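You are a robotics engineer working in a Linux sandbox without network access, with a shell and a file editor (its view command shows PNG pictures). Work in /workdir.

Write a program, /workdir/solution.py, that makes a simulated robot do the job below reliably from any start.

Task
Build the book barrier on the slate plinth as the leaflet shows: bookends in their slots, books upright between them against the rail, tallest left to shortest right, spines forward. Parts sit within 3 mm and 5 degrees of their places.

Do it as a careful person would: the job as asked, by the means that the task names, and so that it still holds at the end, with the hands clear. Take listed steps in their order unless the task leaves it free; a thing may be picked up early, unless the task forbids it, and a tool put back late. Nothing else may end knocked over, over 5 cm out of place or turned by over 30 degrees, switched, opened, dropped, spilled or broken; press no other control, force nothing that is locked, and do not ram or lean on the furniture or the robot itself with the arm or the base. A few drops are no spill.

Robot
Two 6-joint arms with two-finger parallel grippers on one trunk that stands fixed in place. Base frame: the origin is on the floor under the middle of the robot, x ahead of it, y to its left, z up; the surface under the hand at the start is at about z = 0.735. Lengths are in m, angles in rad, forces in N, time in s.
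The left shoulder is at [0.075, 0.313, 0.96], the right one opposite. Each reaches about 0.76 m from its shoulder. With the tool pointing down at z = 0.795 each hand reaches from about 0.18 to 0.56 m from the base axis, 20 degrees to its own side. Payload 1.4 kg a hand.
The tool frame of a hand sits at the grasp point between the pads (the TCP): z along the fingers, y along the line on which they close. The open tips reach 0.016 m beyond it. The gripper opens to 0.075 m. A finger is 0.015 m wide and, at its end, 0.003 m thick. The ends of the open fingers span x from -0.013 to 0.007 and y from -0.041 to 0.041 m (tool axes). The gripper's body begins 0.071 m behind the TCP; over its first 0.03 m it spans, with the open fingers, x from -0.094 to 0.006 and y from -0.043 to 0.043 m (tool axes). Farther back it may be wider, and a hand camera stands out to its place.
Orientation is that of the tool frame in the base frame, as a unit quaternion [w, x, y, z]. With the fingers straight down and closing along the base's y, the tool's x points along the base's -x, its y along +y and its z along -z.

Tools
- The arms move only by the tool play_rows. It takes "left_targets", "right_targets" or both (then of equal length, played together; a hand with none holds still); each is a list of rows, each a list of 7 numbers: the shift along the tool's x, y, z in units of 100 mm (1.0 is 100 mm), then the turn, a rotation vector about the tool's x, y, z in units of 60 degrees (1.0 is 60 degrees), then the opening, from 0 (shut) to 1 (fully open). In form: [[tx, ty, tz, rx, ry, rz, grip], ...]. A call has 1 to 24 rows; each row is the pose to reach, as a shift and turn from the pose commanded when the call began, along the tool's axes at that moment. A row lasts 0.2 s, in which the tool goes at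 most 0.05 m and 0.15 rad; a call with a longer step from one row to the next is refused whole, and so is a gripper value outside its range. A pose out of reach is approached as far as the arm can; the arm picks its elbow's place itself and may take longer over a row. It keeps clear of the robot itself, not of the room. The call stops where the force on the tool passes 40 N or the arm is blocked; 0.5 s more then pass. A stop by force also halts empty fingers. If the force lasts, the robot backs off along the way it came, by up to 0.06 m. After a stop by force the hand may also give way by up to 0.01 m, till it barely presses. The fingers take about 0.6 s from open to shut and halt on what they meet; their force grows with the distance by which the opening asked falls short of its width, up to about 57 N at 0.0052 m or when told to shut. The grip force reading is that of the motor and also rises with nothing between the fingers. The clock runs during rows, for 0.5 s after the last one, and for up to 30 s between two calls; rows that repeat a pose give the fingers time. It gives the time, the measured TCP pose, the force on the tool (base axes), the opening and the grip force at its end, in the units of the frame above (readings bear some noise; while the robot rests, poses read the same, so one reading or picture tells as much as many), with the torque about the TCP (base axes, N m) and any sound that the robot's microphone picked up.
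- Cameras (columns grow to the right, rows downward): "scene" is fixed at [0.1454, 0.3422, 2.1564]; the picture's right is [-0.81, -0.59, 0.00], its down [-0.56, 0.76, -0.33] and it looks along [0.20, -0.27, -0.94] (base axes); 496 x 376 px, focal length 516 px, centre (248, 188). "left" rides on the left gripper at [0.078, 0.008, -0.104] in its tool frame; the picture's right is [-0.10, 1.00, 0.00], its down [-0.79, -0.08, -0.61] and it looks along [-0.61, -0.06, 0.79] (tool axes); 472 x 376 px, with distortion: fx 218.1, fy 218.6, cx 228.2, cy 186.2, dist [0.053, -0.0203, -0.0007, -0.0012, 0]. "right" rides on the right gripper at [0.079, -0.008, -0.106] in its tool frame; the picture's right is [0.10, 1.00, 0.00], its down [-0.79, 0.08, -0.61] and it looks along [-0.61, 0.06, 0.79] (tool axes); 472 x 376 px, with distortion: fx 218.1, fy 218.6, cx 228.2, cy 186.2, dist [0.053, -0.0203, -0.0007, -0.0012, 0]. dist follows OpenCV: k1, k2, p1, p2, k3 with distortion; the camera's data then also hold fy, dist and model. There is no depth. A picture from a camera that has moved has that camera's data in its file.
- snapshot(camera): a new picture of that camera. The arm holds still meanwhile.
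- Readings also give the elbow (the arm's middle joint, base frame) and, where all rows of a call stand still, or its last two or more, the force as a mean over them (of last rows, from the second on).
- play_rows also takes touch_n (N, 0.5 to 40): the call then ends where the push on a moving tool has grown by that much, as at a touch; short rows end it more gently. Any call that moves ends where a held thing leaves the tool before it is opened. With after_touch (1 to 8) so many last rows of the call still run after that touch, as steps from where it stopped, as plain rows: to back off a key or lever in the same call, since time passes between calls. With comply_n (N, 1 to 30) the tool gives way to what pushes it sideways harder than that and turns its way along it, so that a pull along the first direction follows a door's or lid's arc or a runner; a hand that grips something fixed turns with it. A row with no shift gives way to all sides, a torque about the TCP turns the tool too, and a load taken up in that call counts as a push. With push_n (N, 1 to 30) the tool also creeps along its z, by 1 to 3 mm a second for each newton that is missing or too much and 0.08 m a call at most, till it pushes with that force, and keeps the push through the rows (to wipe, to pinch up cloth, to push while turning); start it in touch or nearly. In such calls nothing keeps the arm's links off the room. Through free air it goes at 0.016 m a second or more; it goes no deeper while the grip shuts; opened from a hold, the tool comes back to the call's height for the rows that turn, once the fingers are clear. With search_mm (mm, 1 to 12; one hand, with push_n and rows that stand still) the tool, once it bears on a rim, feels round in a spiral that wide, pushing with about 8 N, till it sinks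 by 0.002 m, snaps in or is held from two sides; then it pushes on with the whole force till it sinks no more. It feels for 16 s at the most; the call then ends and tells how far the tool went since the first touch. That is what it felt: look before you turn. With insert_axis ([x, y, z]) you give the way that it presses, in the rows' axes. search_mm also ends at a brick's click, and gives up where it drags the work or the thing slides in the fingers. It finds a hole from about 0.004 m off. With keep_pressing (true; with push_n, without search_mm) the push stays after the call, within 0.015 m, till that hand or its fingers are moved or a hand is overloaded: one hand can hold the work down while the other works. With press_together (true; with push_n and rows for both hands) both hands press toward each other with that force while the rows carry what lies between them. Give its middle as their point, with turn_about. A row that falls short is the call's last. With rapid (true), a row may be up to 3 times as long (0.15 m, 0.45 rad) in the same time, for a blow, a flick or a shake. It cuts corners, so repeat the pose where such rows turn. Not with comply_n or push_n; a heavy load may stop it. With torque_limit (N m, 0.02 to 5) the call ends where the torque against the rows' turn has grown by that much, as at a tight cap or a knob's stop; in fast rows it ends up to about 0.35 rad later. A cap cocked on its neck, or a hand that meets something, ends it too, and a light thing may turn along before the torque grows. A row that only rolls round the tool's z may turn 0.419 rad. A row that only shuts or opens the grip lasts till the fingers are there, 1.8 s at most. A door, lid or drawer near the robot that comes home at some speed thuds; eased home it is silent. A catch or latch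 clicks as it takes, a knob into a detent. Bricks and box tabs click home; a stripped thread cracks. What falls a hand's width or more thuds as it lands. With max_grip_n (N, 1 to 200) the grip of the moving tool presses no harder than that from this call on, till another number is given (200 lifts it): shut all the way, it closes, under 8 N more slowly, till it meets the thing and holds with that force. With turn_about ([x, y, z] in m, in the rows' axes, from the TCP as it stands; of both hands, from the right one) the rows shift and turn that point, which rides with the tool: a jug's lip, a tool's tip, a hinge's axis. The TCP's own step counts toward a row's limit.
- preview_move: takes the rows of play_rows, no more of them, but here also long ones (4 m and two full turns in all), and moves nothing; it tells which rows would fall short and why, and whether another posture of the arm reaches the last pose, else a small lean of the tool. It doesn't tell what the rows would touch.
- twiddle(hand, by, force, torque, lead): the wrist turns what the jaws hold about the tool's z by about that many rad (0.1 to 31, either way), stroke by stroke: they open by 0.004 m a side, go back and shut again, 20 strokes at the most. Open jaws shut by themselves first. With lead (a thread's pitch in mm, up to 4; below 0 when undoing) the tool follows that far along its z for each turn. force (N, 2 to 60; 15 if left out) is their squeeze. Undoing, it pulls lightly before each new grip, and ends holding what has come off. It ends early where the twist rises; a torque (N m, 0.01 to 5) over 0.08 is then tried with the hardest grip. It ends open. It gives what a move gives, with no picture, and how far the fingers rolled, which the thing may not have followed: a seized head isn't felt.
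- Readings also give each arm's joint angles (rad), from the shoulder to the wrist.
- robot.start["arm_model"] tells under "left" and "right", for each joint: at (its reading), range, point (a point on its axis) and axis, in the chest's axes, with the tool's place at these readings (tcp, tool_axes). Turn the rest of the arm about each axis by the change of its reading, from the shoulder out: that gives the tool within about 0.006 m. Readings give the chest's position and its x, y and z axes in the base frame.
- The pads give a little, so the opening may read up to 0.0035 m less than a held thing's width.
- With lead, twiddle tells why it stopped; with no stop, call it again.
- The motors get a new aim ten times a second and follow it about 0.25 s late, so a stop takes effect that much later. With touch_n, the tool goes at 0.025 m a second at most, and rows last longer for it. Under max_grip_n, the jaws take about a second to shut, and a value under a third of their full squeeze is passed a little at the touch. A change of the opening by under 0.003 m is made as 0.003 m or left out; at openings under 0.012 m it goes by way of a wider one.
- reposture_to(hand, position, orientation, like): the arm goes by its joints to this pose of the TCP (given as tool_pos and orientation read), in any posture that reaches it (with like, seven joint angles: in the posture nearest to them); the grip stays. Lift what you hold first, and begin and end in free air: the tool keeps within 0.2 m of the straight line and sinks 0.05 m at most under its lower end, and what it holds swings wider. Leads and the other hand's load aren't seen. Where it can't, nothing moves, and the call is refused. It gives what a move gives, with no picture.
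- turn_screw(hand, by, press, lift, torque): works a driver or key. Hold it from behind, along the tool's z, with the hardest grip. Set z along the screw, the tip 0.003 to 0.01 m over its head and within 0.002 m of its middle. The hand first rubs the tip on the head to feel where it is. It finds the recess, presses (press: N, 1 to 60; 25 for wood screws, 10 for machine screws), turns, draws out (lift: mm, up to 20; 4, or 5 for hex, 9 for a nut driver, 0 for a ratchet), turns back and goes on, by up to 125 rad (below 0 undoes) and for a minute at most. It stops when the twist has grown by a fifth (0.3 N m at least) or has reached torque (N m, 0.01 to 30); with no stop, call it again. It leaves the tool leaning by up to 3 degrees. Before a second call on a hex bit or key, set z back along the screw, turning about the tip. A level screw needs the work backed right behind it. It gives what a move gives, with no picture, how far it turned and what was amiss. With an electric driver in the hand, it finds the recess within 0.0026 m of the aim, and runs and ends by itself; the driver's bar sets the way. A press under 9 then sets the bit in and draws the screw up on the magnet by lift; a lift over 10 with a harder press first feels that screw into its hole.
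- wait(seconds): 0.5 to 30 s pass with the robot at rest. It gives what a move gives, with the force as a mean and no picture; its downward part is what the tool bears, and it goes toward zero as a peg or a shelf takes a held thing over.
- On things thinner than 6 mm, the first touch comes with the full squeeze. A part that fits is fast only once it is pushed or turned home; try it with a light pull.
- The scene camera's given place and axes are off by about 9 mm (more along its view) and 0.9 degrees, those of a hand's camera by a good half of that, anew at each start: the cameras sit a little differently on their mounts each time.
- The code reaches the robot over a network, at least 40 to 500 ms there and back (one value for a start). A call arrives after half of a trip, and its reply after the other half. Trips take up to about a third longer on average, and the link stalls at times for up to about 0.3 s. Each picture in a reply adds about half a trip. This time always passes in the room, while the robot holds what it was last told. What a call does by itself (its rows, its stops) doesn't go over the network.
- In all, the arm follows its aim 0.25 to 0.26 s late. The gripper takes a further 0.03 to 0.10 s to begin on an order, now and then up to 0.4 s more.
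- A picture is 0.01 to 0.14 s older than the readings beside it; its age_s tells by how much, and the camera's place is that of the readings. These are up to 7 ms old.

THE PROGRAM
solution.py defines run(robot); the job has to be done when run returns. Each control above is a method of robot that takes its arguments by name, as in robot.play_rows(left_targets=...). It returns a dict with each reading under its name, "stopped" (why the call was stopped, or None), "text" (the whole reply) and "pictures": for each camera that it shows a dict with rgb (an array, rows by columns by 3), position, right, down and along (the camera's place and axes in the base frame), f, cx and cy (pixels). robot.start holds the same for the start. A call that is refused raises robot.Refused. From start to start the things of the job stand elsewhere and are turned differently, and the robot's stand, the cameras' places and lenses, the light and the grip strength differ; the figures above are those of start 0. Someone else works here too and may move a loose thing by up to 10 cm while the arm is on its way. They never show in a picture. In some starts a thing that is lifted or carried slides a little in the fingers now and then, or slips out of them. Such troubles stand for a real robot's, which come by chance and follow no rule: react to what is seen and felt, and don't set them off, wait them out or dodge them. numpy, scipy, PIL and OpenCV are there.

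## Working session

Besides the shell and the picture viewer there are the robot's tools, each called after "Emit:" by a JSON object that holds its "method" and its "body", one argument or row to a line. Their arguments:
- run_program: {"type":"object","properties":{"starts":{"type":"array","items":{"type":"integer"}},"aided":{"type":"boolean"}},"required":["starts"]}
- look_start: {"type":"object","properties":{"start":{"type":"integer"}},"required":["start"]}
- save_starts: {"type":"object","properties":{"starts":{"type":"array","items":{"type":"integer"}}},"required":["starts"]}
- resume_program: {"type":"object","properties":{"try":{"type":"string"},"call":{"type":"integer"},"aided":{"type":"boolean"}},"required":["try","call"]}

Start 0 reads:
time_s: 0.0
left_tool_pos: [0.2405, 0.4858, 0.9773]
left_orientation: [0.003, 0.0, 1.0, 0.004]
left_contact_force: [0.4, 0.6, 0.2]
left_ft_torque: [0.01, 0.02, 0.02]
left_grip_width: 0.075
left_gripper_force: 0.0
left_joint angles: [-0.689, 0.065, 0.0, 1.77, 1.299, 1.574, -0.689]
left_elbow: [0.0891, 0.323, 1.2228]
right_tool_pos: [0.281, -0.436, 1.0054]
right_orientation: [0.002, 0.001, 1.0, -0.008]
right_contact_force: [0.7, 0.0, -0.3]
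right_ft_torque: [0.0, -0.02, -0.01]
right_grip_width: 0.075
right_gripper_force: 0.1
right_joint angles: [-0.468, 0.093, 0.0, 1.627, 1.412, 1.583, -0.466]
right_elbow: [0.1, -0.32, 1.2232]
chest position: [0.0, -0.0001, 0.9601]
chest axes: [[1.0, 0.0, 0.0], [0.0, 1.0, 0.0], [0.0, 0.0, 1.0]]
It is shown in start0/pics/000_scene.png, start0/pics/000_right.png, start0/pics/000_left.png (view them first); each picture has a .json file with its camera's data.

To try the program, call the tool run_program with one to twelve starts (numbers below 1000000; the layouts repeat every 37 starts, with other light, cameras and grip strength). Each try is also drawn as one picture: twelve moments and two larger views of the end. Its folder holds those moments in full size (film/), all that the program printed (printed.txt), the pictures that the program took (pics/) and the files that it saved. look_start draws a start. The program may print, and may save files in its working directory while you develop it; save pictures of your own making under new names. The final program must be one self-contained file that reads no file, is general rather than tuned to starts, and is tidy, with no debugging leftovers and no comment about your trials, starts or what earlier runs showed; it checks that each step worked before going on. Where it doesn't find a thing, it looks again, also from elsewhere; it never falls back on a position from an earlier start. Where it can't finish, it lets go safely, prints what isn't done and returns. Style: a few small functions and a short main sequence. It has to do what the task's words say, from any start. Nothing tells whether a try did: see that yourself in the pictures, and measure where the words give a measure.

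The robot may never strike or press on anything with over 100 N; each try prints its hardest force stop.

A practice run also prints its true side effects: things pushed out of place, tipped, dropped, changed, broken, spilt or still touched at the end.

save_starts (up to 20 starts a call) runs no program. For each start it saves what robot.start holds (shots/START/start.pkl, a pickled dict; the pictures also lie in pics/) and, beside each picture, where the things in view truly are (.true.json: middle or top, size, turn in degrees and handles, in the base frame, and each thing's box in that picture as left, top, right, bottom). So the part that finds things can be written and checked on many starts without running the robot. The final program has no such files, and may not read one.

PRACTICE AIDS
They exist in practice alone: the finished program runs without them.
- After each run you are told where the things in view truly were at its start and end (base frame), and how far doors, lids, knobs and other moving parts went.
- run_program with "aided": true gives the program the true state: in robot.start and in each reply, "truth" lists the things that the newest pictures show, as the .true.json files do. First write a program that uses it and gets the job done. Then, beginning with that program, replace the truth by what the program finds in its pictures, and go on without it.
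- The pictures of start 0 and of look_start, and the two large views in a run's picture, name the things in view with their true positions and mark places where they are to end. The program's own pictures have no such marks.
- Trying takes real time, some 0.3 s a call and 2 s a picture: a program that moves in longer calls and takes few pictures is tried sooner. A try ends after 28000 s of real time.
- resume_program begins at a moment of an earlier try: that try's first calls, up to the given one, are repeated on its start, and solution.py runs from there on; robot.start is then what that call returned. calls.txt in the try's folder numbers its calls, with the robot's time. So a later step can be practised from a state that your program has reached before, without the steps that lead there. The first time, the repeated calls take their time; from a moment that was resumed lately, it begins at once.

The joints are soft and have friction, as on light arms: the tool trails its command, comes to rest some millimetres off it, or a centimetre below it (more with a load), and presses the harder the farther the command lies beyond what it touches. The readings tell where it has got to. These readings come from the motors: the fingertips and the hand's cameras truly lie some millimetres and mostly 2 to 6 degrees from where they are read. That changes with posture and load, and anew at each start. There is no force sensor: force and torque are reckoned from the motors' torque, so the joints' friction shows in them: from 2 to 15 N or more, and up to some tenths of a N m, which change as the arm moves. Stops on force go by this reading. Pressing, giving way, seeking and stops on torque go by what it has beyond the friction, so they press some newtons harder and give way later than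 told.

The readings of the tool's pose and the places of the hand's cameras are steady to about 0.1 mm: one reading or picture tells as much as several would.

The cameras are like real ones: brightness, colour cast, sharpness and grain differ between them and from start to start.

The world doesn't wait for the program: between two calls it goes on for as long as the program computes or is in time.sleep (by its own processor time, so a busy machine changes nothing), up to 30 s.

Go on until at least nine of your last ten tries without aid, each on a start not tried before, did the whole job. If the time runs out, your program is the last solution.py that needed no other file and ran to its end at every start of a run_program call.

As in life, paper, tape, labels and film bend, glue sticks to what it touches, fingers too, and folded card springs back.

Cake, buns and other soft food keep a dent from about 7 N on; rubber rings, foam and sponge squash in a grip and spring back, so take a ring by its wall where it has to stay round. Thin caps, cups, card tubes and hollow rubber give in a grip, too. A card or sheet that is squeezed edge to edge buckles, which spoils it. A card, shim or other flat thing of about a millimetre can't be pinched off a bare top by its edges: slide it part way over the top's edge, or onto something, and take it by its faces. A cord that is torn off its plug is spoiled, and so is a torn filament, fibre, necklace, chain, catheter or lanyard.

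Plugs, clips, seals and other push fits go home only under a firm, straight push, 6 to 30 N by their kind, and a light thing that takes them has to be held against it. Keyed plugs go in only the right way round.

```bash
cd /workdir && ls -laR . | head -50 && cat start0/pics/*.json
```

```text
.:
total 16
drwxr-xr-x  4 agent agent 4096 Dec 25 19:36 .
drwxr-xr-x 22 root  root  4096 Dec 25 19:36 ..
drwxr-xr-x  2 agent agent 4096 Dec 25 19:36 pics
drwxr-xr-x  3 agent agent 4096 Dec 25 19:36 start0

./pics:
total 8
drwxr-xr-x 2 agent agent 4096 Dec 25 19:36 .
drwxr-xr-x 4 agent agent 4096 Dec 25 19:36 ..

./start0:
total 12
drwxr-xr-x 3 agent agent 4096 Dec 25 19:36 .
drwxr-xr-x 4 agent agent 4096 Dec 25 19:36 ..
drwxr-xr-x 2 agent agent 4096 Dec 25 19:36 pics

./start0/pics:
total 856
drwxr-xr-x 2 agent agent   4096 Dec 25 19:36 .
drwxr-xr-x 3 agent agent   4096 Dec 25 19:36 ..
-rw-r--r-- 1 agent agent    276 Jan  1  1970 000_left.json
-rw-r--r-- 1 agent agent 260781 Jan  1  1970 000_left.png
-rw-r--r-- 1 agent agent    276 Jan  1  1970 000_right.json
-rw-r--r-- 1 agent agent 261305 Jan  1  1970 000_right.png
-rw-r--r-- 1 agent agent    199 Jan  1  1970 000_scene.json
-rw-r--r-- 1 agent agent 331588 Jan  1  1970 000_scene.png
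{"position": [0.1626, 0.4923, 1.0804], "right": [0.097, 0.9952, 0.0099], "down": [0.7832, -0.0824, 0.6164], "along": [0.6143, -0.0521, -0.7874], "f": 218.1, "cx": 228.2, "cy": 186.2, "fy": 218.6, "dist": [0.053, -0.0203, -0.0007, -0.0012, 0], "model": "radial", "age_s": 0.04}{"position": [0.201, -0.4423, 1.1116], "right": [-0.0966, 0.9952, -0.0158], "down": [0.7846, 0.0859, 0.614], "along": [0.6124, 0.047, -0.7892], "f": 218.1, "cx": 228.2, "cy": 186.2, "fy": 218.6, "dist": [0.053, -0.0203, -0.0007, -0.0012, 0], "model": "radial", "age_s": 0.048}{"position": [0.1454, 0.3422, 2.1564], "right": [-0.8073, -0.5902, 0.0], "down": [-0.5564, 0.7611, -0.3334], "along": [0.1967, -0.2691, -0.9428], "f": 516.5, "cx": 248.0, "cy": 188.0, "age_s": 0.042}
```

View /workdir/start0/pics/000_scene.png

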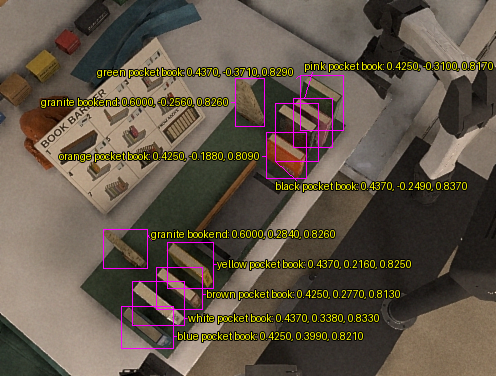

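View /workdir/start0/pics/000_right.png

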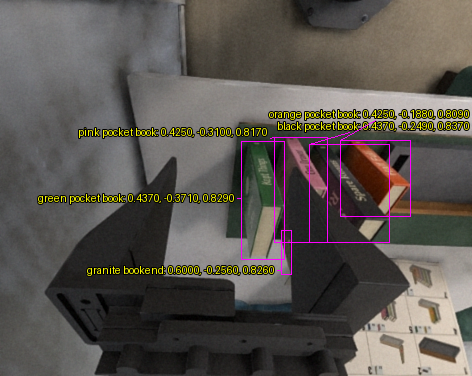

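View /workdir/start0/pics/000_left.png

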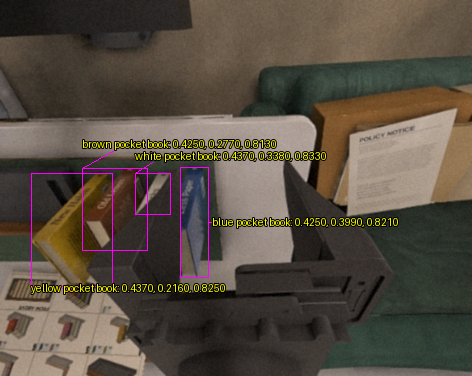

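Emit:
{"method": "save_starts", "body": {
  "starts": [0,1,2,3,4,5,6,7,8,9,10,11,12,13,14,15,16,17,18,19]
}}

```text
shots/0: start.pkl, pics/000_scene.true.json, pics/000_right.true.json, pics/000_left.true.json
shots/1: start.pkl, pics/000_scene.true.json, pics/000_right.true.json, pics/000_left.true.json
shots/2: start.pkl, pics/000_scene.true.json, pics/000_right.true.json, pics/000_left.true.json
shots/3: start.pkl, pics/000_scene.true.json, pics/000_right.true.json, pics/000_left.true.json
shots/4: start.pkl, pics/000_scene.true.json, pics/000_right.true.json, pics/000_left.true.json
shots/5: start.pkl, pics/000_scene.true.json, pics/000_right.true.json, pics/000_left.true.json
shots/6: start.pkl, pics/000_scene.true.json, pics/000_right.true.json, pics/000_left.true.json
shots/7: start.pkl, pics/000_scene.true.json, pics/000_right.true.json, pics/000_left.true.json
shots/8: start.pkl, pics/000_scene.true.json, pics/000_right.true.json, pics/000_left.true.json
shots/9: start.pkl, pics/000_scene.true.json, pics/000_right.true.json, pics/000_left.true.json
shots/10: start.pkl, pics/000_scene.true.json, pics/000_right.true.json, pics/000_left.true.json
shots/11: start.pkl, pics/000_scene.true.json, pics/000_right.true.json, pics/000_left.true.json
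shots/12: start.pkl, pics/000_scene.true.json, pics/000_right.true.json, pics/000_left.true.json
shots/13: start.pkl, pics/000_scene.true.json, pics/000_right.true.json, pics/000_left.true.json
shots/14: start.pkl, pics/000_scene.true.json, pics/000_right.true.json, pics/000_left.true.json
shots/15: start.pkl, pics/000_scene.true.json, pics/000_right.true.json, pics/000_left.true.json
shots/16: start.pkl, pics/000_scene.true.json, pics/000_right.true.json, pics/000_left.true.json
shots/17: start.pkl, pics/000_scene.true.json, pics/000_right.true.json, pics/000_left.true.json
shots/18: start.pkl, pics/000_scene.true.json, pics/000_right.true.json, pics/000_left.true.json
shots/19: start.pkl, pics/000_scene.true.json, pics/000_right.true.json, pics/000_left.true.json
```

Emit:
{"method": "look_start", "body": {
  "start": 1
}}

```text
time_s: 0.0
left_tool_pos: [0.2422, 0.4878, 0.9769]
left_orientation: [-0.004, -0.001, 1.0, 0.005]
left_contact_force: [0.8, 0.2, 0.8]
left_ft_torque: [0.0, 0.02, 0.04]
left_grip_width: 0.075
left_gripper_force: 0.1
left_joint angles: [-0.686, 0.084, 0.0, 1.752, 1.307, 1.583, -0.686]
left_elbow: [0.093, 0.3269, 1.223]
right_tool_pos: [0.2796, -0.4378, 1.0169]
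right_orientation: [0.003, 0.001, 1.0, -0.005]
right_contact_force: [0.9, 0.6, 0.2]
right_ft_torque: [0.02, -0.04, 0.03]
right_grip_width: 0.075
right_gripper_force: 0.1
right_joint angles: [-0.478, 0.096, 0.0, 1.576, 1.459, 1.578, -0.475]
right_elbow: [0.1001, -0.3207, 1.2229]
chest position: [-0.0001, 0.0, 0.96]
chest axes: [[1.0, 0.0, 0.0], [0.0, 1.0, 0.0], [0.0, 0.0, 1.0]]
pictures: runs/002_start1/pics/000_scene.png, runs/002_start1/pics/000_right.png, runs/002_start1/pics/000_left.png
```

```bash
cd /workdir && ls -R shots/0 runs && cat shots/0/pics/000_scene.true.json && echo && python3 -c "
import pickle
d=pickle.load(open('shots/0/start.pkl','rb'))
for k,v in d.items():
    if k=='pictures':
        for c,p in v.items():
            print(c,{kk:(vv.shape if hasattr(vv,'shape') else vv) for kk,vv in p.items()})
    else: print(k,':',v)
"; python3 -V; pip list 2>/dev/null; nproc; free -g
```

```text
runs:
002_start1

runs/002_start1:
pics

runs/002_start1/pics:
000_left.json
000_left.png
000_right.json
000_right.png
000_scene.json
000_scene.png

shots/0:
pics
start.pkl

shots/0/pics:
000_left.json
000_left.png
000_left.true.json
000_right.json
000_right.png
000_right.true.json
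000_scene.json
000_scene.png
000_scene.true.json
{"time_s": 0.0, "things": [{"name": "granite bookend", "centre": [0.6, 0.284, 0.826], "size": [0.018, 0.09, 0.165], "yaw": -90.0, "tilt": 0, "foot_top_z": [0.744, 0.909], "box": [103, 229, 147, 268]}, {"name": "granite bookend", "centre": [0.6, -0.256, 0.826], "size": [0.018, 0.09, 0.165], "yaw": -90.0, "tilt": 0, "foot_top_z": [0.744, 0.909], "box": [235, 78, 264, 126]}, {"name": "black pocket book", "centre": [0.437, -0.249, 0.837], "size": [0.03, 0.112, 0.186], "yaw": -90.0, "tilt": 0, "foot_top_z": [0.744, 0.93], "box": [275, 103, 318, 161]}, {"name": "white pocket book", "centre": [0.437, 0.338, 0.833], "size": [0.026, 0.112, 0.178], "yaw": -90.0, "tilt": 0, "foot_top_z": [0.744, 0.922], "box": [132, 281, 184, 325]}, {"name": "green pocket book", "centre": [0.437, -0.371, 0.829], "size": [0.028, 0.112, 0.17], "yaw": -90.0, "tilt": 0, "foot_top_z": [0.744, 0.914], "box": [300, 75, 343, 130]}, {"name": "yellow pocket book", "centre": [0.437, 0.216, 0.825], "size": [0.024, 0.112, 0.162], "yaw": -90.0, "tilt": 0, "foot_top_z": [0.744, 0.906], "box": [167, 242, 213, 288]}, {"name": "blue pocket book", "centre": [0.425, 0.399, 0.821], "size": [0.027, 0.112, 0.154], "yaw": -90.0, "tilt": 0, "foot_top_z": [0.744, 0.898], "box": [121, 306, 173, 348]}, {"name": "pink pocket book", "centre": [0.425, -0.31, 0.817], "size": [0.024, 0.112, 0.146], "yaw": -90.0, "tilt": 0, "foot_top_z": [0.744, 0.89], "box": [293, 98, 332, 147]}, {"name": "brown pocket book", "centre": [0.425, 0.277, 0.813], "size": [0.026, 0.112, 0.138], "yaw": -90.0, "tilt": 0, "foot_top_z": [0.744, 0.882], "box": [156, 267, 202, 309]}, {"name": "orange pocket book", "centre": [0.425, -0.188, 0.809], "size": [0.025, 0.112, 0.13], "yaw": -90.0, "tilt": 0, "foot_top_z":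 [0.744, 0.874], "box": [266, 132, 306, 178]}]}
stopped : None
text : time_s: 0.0
left_tool_pos: [0.2405, 0.4858, 0.9773]
left_orientation: [0.003, 0.0, 1.0, 0.004]
left_contact_force: [0.4, 0.6, 0.2]
left_ft_torque: [0.01, 0.02, 0.02]
left_grip_width: 0.075
left_gripper_force: 0.0
left_joint angles: [-0.689, 0.065, 0.0, 1.77, 1.299, 1.574, -0.689]
left_elbow: [0.0891, 0.323, 1.2228]
right_tool_pos: [0.281, -0.436, 1.0054]
right_orientation: [0.002, 0.001, 1.0, -0.008]
right_contact_force: [0.7, 0.0, -0.3]
right_ft_torque: [0.0, -0.02, -0.01]
right_grip_width: 0.075
right_gripper_force: 0.1
right_joint angles: [-0.468, 0.093, 0.0, 1.627, 1.412, 1.583, -0.466]
right_elbow: [0.1, -0.32, 1.2232]
chest position: [0.0, -0.0001, 0.9601]
chest axes: [[1.0, 0.0, 0.0], [0.0, 1.0, 0.0], [0.0, 0.0, 1.0]]
time_s : 0.0
left_tool_pos : [0.2405, 0.4858, 0.9773]
left_orientation : [0.003, 0.0, 1.0, 0.004]
left_contact_force : [0.4, 0.6, 0.2]
left_ft_torque : [0.01, 0.02, 0.02]
left_grip_width : 0.075
left_gripper_force : 0.0
left_joint angles : [-0.689, 0.065, 0.0, 1.77, 1.299, 1.574, -0.689]
left_elbow : [0.0891, 0.323, 1.2228]
right_tool_pos : [0.281, -0.436, 1.0054]
right_orientation : [0.002, 0.001, 1.0, -0.008]
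right_contact_force : [0.7, 0.0, -0.3]
right_ft_torque : [0.0, -0.02, -0.01]
right_grip_width : 0.075
right_gripper_force : 0.1
right_joint angles : [-0.468, 0.093, 0.0, 1.627, 1.412, 1.583, -0.466]
right_elbow : [0.1, -0.32, 1.2232]
chest position : [0.0, -0.0001, 0.9601]
chest axes : [[1.0, 0.0, 0.0], [0.0, 1.0, 0.0], [0.0, 0.0, 1.0]]
scene {'position': (3,), 'right': (3,), 'down': (3,), 'along': (3,), 'f': 516.5, 'cx': 248.0, 'cy': 188.0, 'age_s': 0.042, 'rgb': (376, 496, 3)}
right {'position': (3,), 'right': (3,), 'down': (3,), 'along': (3,), 'f': 218.1, 'cx': 228.2, 'cy': 186.2, 'fy': 218.6, 'dist': (5,), 'model': 'radial', 'age_s': 0.048, 'rgb': (376, 472, 3)}
left {'position': (3,), 'right': (3,), 'down': (3,), 'along': (3,), 'f': 218.1, 'cx': 228.2, 'cy': 186.2, 'fy': 218.6, 'dist': (5,), 'model': 'radial', 'age_s': 0.04, 'rgb': (376, 472, 3)}
arm_model : {'left': {'at': [-0.68958, 0.06423, 0.0, 1.76907, 1.2987, 1.57411, -0.68958], 'range': [[-2.58309, 3.01942], [-1.53589, 2.05949], [0.0, 0.0], [0.03491, 3.05433], [-1.53589, 1.53589], [0.03491, 3.10669], [-2.05949, 2.05949]], 'point': [[0.06, 0.3, -0.0409], [0.0754, 0.3127, 0.0], [0.0754, 0.3127, 0.0], [0.0885, 0.3235, 0.2635], [0.2831, 0.4839, 0.2578], [0.3141, 0.5095, 0.1842], [0.2838, 0.4847, 0.1485]], 'axis': [[0.0, 0.0, -1.0], [-0.6363, 0.7715, 0.0], [0.0, 0.0, 0.0], [-0.6363, 0.7715, 0.0], [-0.6363, 0.7715, 0.0], [0.7714, 0.6362, 0.0096], [-0.0053, -0.0087, 0.9999]], 'slides': [False, False, False, False, False, False, False], 'tcp': [0.2405, 0.4859, 0.0173], 'tool_axes': [[-1.0, 0.0, -0.0053], [0.0, 1.0, 0.0087], [0.0053, 0.0087, -0.9999]]}, 'right': {'at': [-0.46722, 0.09233, 0.0, 1.62665, 1.41267, 1.58371, -0.46618], 'range': [[-2.58309, 3.01942], [-1.53589, 2.05949], [0.0, 0.0], [0.03491, 3.05433], [-1.53589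, 1.53589], [0.03491, 3.10669], [-2.05949, 2.05949]], 'point': [[0.06, -0.3, -0.0409], [0.0779, -0.309, 0.0], [0.0779, -0.309, 0.0], [0.0996, -0.32, 0.2629], [0.3239, -0.4331, 0.286], [0.3598, -0.4512, 0.2124], [0.3246, -0.434, 0.1767]], 'axis': [[0.0, 0.0, 1.0], [0.4505, 0.8928, 0.0], [0.0, 0.0, 0.0], [0.4505, 0.8928, 0.0], [0.4505, 0.8928, 0.0], [-0.8928, 0.4504, -0.0098], [0.003, -0.0159, -0.9999]], 'slides': [False, False, False, False, False, False, False], 'tcp': [0.281, -0.436, 0.0456], 'tool_axes': [[-1.0, 0.0012, -0.003], [0.0012, 0.9999, -0.0159], [0.003, -0.0159, -0.9999]]}}
Python 3.13.15
2
               total        used        free      shared  buff/cache   available
Mem:               3           0           3           0           0           3
Swap:              0           0           0
```

View /workdir/runs/002_start1/pics/000_scene.png

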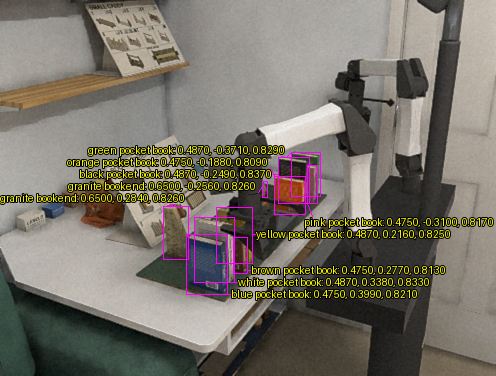

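Emit:
{"method": "save_starts", "body": {
  "starts": [20,21,22,23,24,25,26,27,28,29,30,31,32,33,34,35,36,37,38,39]
}}

```text
shots/20: start.pkl, pics/000_scene.true.json, pics/000_right.true.json, pics/000_left.true.json
shots/21: start.pkl, pics/000_scene.true.json, pics/000_right.true.json, pics/000_left.true.json
shots/22: start.pkl, pics/000_scene.true.json, pics/000_right.true.json, pics/000_left.true.json
shots/23: start.pkl, pics/000_scene.true.json, pics/000_right.true.json, pics/000_left.true.json
shots/24: start.pkl, pics/000_scene.true.json, pics/000_right.true.json, pics/000_left.true.json
shots/25: start.pkl, pics/000_scene.true.json, pics/000_right.true.json, pics/000_left.true.json
shots/26: start.pkl, pics/000_scene.true.json, pics/000_right.true.json, pics/000_left.true.json
shots/27: start.pkl, pics/000_scene.true.json, pics/000_right.true.json, pics/000_left.true.json
shots/28: start.pkl, pics/000_scene.true.json, pics/000_right.true.json, pics/000_left.true.json
shots/29: start.pkl, pics/000_scene.true.json, pics/000_right.true.json, pics/000_left.true.json
shots/30: start.pkl, pics/000_scene.true.json, pics/000_right.true.json, pics/000_left.true.json
shots/31: start.pkl, pics/000_scene.true.json, pics/000_right.true.json, pics/000_left.true.json
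shots/32: start.pkl, pics/000_scene.true.json, pics/000_right.true.json, pics/000_left.true.json
shots/33: start.pkl, pics/000_scene.true.json, pics/000_right.true.json, pics/000_left.true.json
shots/34: start.pkl, pics/000_scene.true.json, pics/000_right.true.json, pics/000_left.true.json
shots/35: start.pkl, pics/000_scene.true.json, pics/000_right.true.json, pics/000_left.true.json
shots/36: start.pkl, pics/000_scene.true.json, pics/000_right.true.json, pics/000_left.true.json
shots/37: start.pkl, pics/000_scene.true.json, pics/000_right.true.json, pics/000_left.true.json
shots/38: start.pkl, pics/000_scene.true.json, pics/000_right.true.json, pics/000_left.true.json
shots/39: start.pkl, pics/000_scene.true.json, pics/000_right.true.json, pics/000_left.true.json
```

```bash
cd /workdir && mkdir -p dev view && cat > dev/overview.py <<'E'
import pickle, json, numpy as np, cv2, sys
for s in range(40):
    try: d=pickle.load(open(f'shots/{s}/start.pkl','rb'))
    except: continue
    th={}
    for c in ['scene','left','right']:
        for t in json.load(open(f'shots/{s}/pics/000_{c}.true.json'))['things']:
            th[(t['name'],round(t['centre'][1],2))]=t
    p=d['pictures']['scene']
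    print(s,'cam',np.round(p['position'],2),p['f'],p['rgb'].shape, 'L',d['left_tool_pos'],'R',d['right_tool_pos'],d['chest position'])
    for t in sorted(th.values(),key=lambda t:-t['centre'][1]):
        print('    ',t['name'],t['centre'],t['size'],t['yaw'],t['tilt'],t['foot_top_z'])
E
python3 dev/overview.py | head -150
```

```text
0 cam [0.15 0.34 2.16] 516.5 (376, 496, 3) L [0.2405, 0.4858, 0.9773] R [0.281, -0.436, 1.0054] [0.0, -0.0001, 0.9601]
     blue pocket book [0.425, 0.399, 0.821] [0.027, 0.112, 0.154] -90.0 0 [0.744, 0.898]
     white pocket book [0.437, 0.338, 0.833] [0.026, 0.112, 0.178] -90.0 0 [0.744, 0.922]
     granite bookend [0.6, 0.284, 0.826] [0.018, 0.09, 0.165] -90.0 0 [0.744, 0.909]
     brown pocket book [0.425, 0.277, 0.813] [0.026, 0.112, 0.138] -90.0 0 [0.744, 0.882]
     yellow pocket book [0.437, 0.216, 0.825] [0.024, 0.112, 0.162] -90.0 0 [0.744, 0.906]
     orange pocket book [0.425, -0.188, 0.809] [0.025, 0.112, 0.13] -90.0 0 [0.744, 0.874]
     black pocket book [0.437, -0.249, 0.837] [0.03, 0.112, 0.186] -90.0 0 [0.744, 0.93]
     granite bookend [0.6, -0.256, 0.826] [0.018, 0.09, 0.165] -90.0 0 [0.744, 0.909]
     pink pocket book [0.425, -0.31, 0.817] [0.024, 0.112, 0.146] -90.0 0 [0.744, 0.89]
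     green pocket book [0.437, -0.371, 0.829] [0.028, 0.112, 0.17] -90.0 0 [0.744, 0.914]
1 cam [-0.21  1.46  1.57] 516.5 (376, 496, 3) L [0.2422, 0.4878, 0.9769] R [0.2796, -0.4378, 1.0169] [-0.0001, 0.0, 0.96]
     blue pocket book [0.475, 0.399, 0.821] [0.027, 0.112, 0.154] -90.0 0 [0.744, 0.898]
     white pocket book [0.487, 0.338, 0.833] [0.026, 0.112, 0.178] -90.0 0 [0.744, 0.922]
     granite bookend [0.65, 0.284, 0.826] [0.018, 0.09, 0.165] -90.0 0 [0.744, 0.909]
     brown pocket book [0.475, 0.277, 0.813] [0.026, 0.112, 0.138] -90.0 0 [0.744, 0.882]
     yellow pocket book [0.487, 0.216, 0.825] [0.024, 0.112, 0.162] -90.0 0 [0.744, 0.906]
     orange pocket book [0.475, -0.188, 0.809] [0.025, 0.112, 0.13] -90.0 0 [0.744, 0.874]
     black pocket book [0.487, -0.249, 0.837] [0.03, 0.112, 0.186] -90.0 0 [0.744, 0.93]
     granite bookend [0.65, -0.256, 0.826] [0.018, 0.09, 0.165] -90.0 0 [0.744, 0.909]
     pink pocket book [0.475, -0.31, 0.817] [0.024, 0.112, 0.146] -90.0 0 [0.744, 0.89]
     green pocket book [0.487, -0.371, 0.829] [0.028, 0.112, 0.17] -90.0 0 [0.744, 0.914]
2 cam [0.14 0.18 1.83] 416.4 (376, 496, 3) L [0.2411, 0.4917, 0.9777] R [0.2804, -0.4361, 0.9734] [0.0001, -0.0001, 0.9599]
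     blue pocket book [0.425, 0.399, 0.821] [0.027, 0.112, 0.154] -90.0 0 [0.744, 0.898]
     white pocket book [0.437, 0.338, 0.833] [0.026, 0.112, 0.178] -90.0 0 [0.744, 0.922]
     granite bookend [0.6, 0.284, 0.826] [0.018, 0.09, 0.165] -90.0 0 [0.744, 0.909]
     brown pocket book [0.425, 0.277, 0.813] [0.026, 0.112, 0.138] -90.0 0 [0.744, 0.882]
     yellow pocket book [0.437, 0.216, 0.825] [0.024, 0.112, 0.162] -90.0 0 [0.744, 0.906]
     orange pocket book [0.425, -0.188, 0.809] [0.025, 0.112, 0.13] -90.0 0 [0.744, 0.874]
     black pocket book [0.437, -0.249, 0.837] [0.03, 0.112, 0.186] -90.0 0 [0.744, 0.93]
     granite bookend [0.6, -0.256, 0.826] [0.018, 0.09, 0.165] -90.0 0 [0.744, 0.909]
     pink pocket book [0.425, -0.31, 0.817] [0.024, 0.112, 0.146] -90.0 0 [0.744, 0.89]
     green pocket book [0.437, -0.371, 0.829] [0.028, 0.112, 0.17] -90.0 0 [0.744, 0.914]
3 cam [0.24 0.22 1.86] 408.2 (376, 496, 3) L [0.2201, 0.5085, 0.9768] R [0.2936, -0.4126, 0.9757] [0.0001, -0.0, 0.9601]
     blue pocket book [0.425, 0.449, 0.821] [0.027, 0.112, 0.154] -90.0 0 [0.744, 0.898]
     white pocket book [0.437, 0.388, 0.833] [0.026, 0.112, 0.178] -90.0 0 [0.744, 0.922]
     granite bookend [0.6, 0.334, 0.826] [0.018, 0.09, 0.165] -90.0 0 [0.744, 0.909]
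     brown pocket book [0.425, 0.327, 0.813] [0.026, 0.112, 0.138] -90.0 0 [0.744, 0.882]
     yellow pocket book [0.437, 0.266, 0.825] [0.024, 0.112, 0.162] -90.0 0 [0.744, 0.906]
     orange pocket book [0.425, -0.138, 0.809] [0.025, 0.112, 0.13] -90.0 0 [0.744, 0.874]
     black pocket book [0.437, -0.199, 0.837] [0.03, 0.112, 0.186] -90.0 0 [0.744, 0.93]
     granite bookend [0.6, -0.206, 0.826] [0.018, 0.09, 0.165] -90.0 0 [0.744, 0.909]
     pink pocket book [0.425, -0.26, 0.817] [0.024, 0.112, 0.146] -90.0 0 [0.744, 0.89]
     green pocket book [0.437, -0.321, 0.829] [0.028, 0.112, 0.17] -90.0 0 [0.744, 0.914]
4 cam [-0.19  1.09  1.38] 516.5 (376, 496, 3) L [0.3334, 0.2856, 0.9769] R [0.2919, -0.4123, 0.9754] [-0.0, 0.0001, 0.9599]
     blue pocket book [0.425, 0.449, 0.821] [0.027, 0.112, 0.154] -90.0 0 [0.744, 0.898]
     white pocket book [0.437, 0.388, 0.833] [0.026, 0.112, 0.178] -90.0 0 [0.744, 0.922]
     granite bookend [0.6, 0.334, 0.826] [0.018, 0.09, 0.165] -90.0 0 [0.744, 0.909]
     brown pocket book [0.425, 0.327, 0.813] [0.026, 0.112, 0.138] -90.0 0 [0.744, 0.882]
     small brown board [0.458, 0.299, 0.604] [0.23, 0.35, 0.009] 0.0 0 [0.6, 0.609]
     yellow pocket book [0.437, 0.266, 0.825] [0.024, 0.112, 0.162] -90.0 0 [0.744, 0.906]
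     old mobile phone [0.376, 0.209, 0.619] [0.046, 0.112, 0.021] 0.0 0 [0.609, 0.63]
     slate plinth [0.43, 0.064, 0.77] [0.292, 0.132, 0.052] -90.0 0 [0.744, 0.796]
     green project board [0.505, 0.064, 0.745] [0.84, 0.31, 0.021] -90.0 0 [0.735, 0.756]
     orange pocket book [0.425, -0.138, 0.809] [0.025, 0.112, 0.13] -90.0 0 [0.744, 0.874]
     black pocket book [0.437, -0.199, 0.837] [0.03, 0.112, 0.186] -90.0 0 [0.744, 0.93]
     granite bookend [0.6, -0.206, 0.826] [0.018, 0.09, 0.165] -90.0 0 [0.744, 0.909]Traceback (most recent call last):
  File "/workdir/dev/overview.py", line 12, in <module>
    print('    ',t['name'],t['centre'],t['size'],t['yaw'],t['tilt'],t['foot_top_z'])
                                       ~^^^^^^^^
KeyError: 'size'
```

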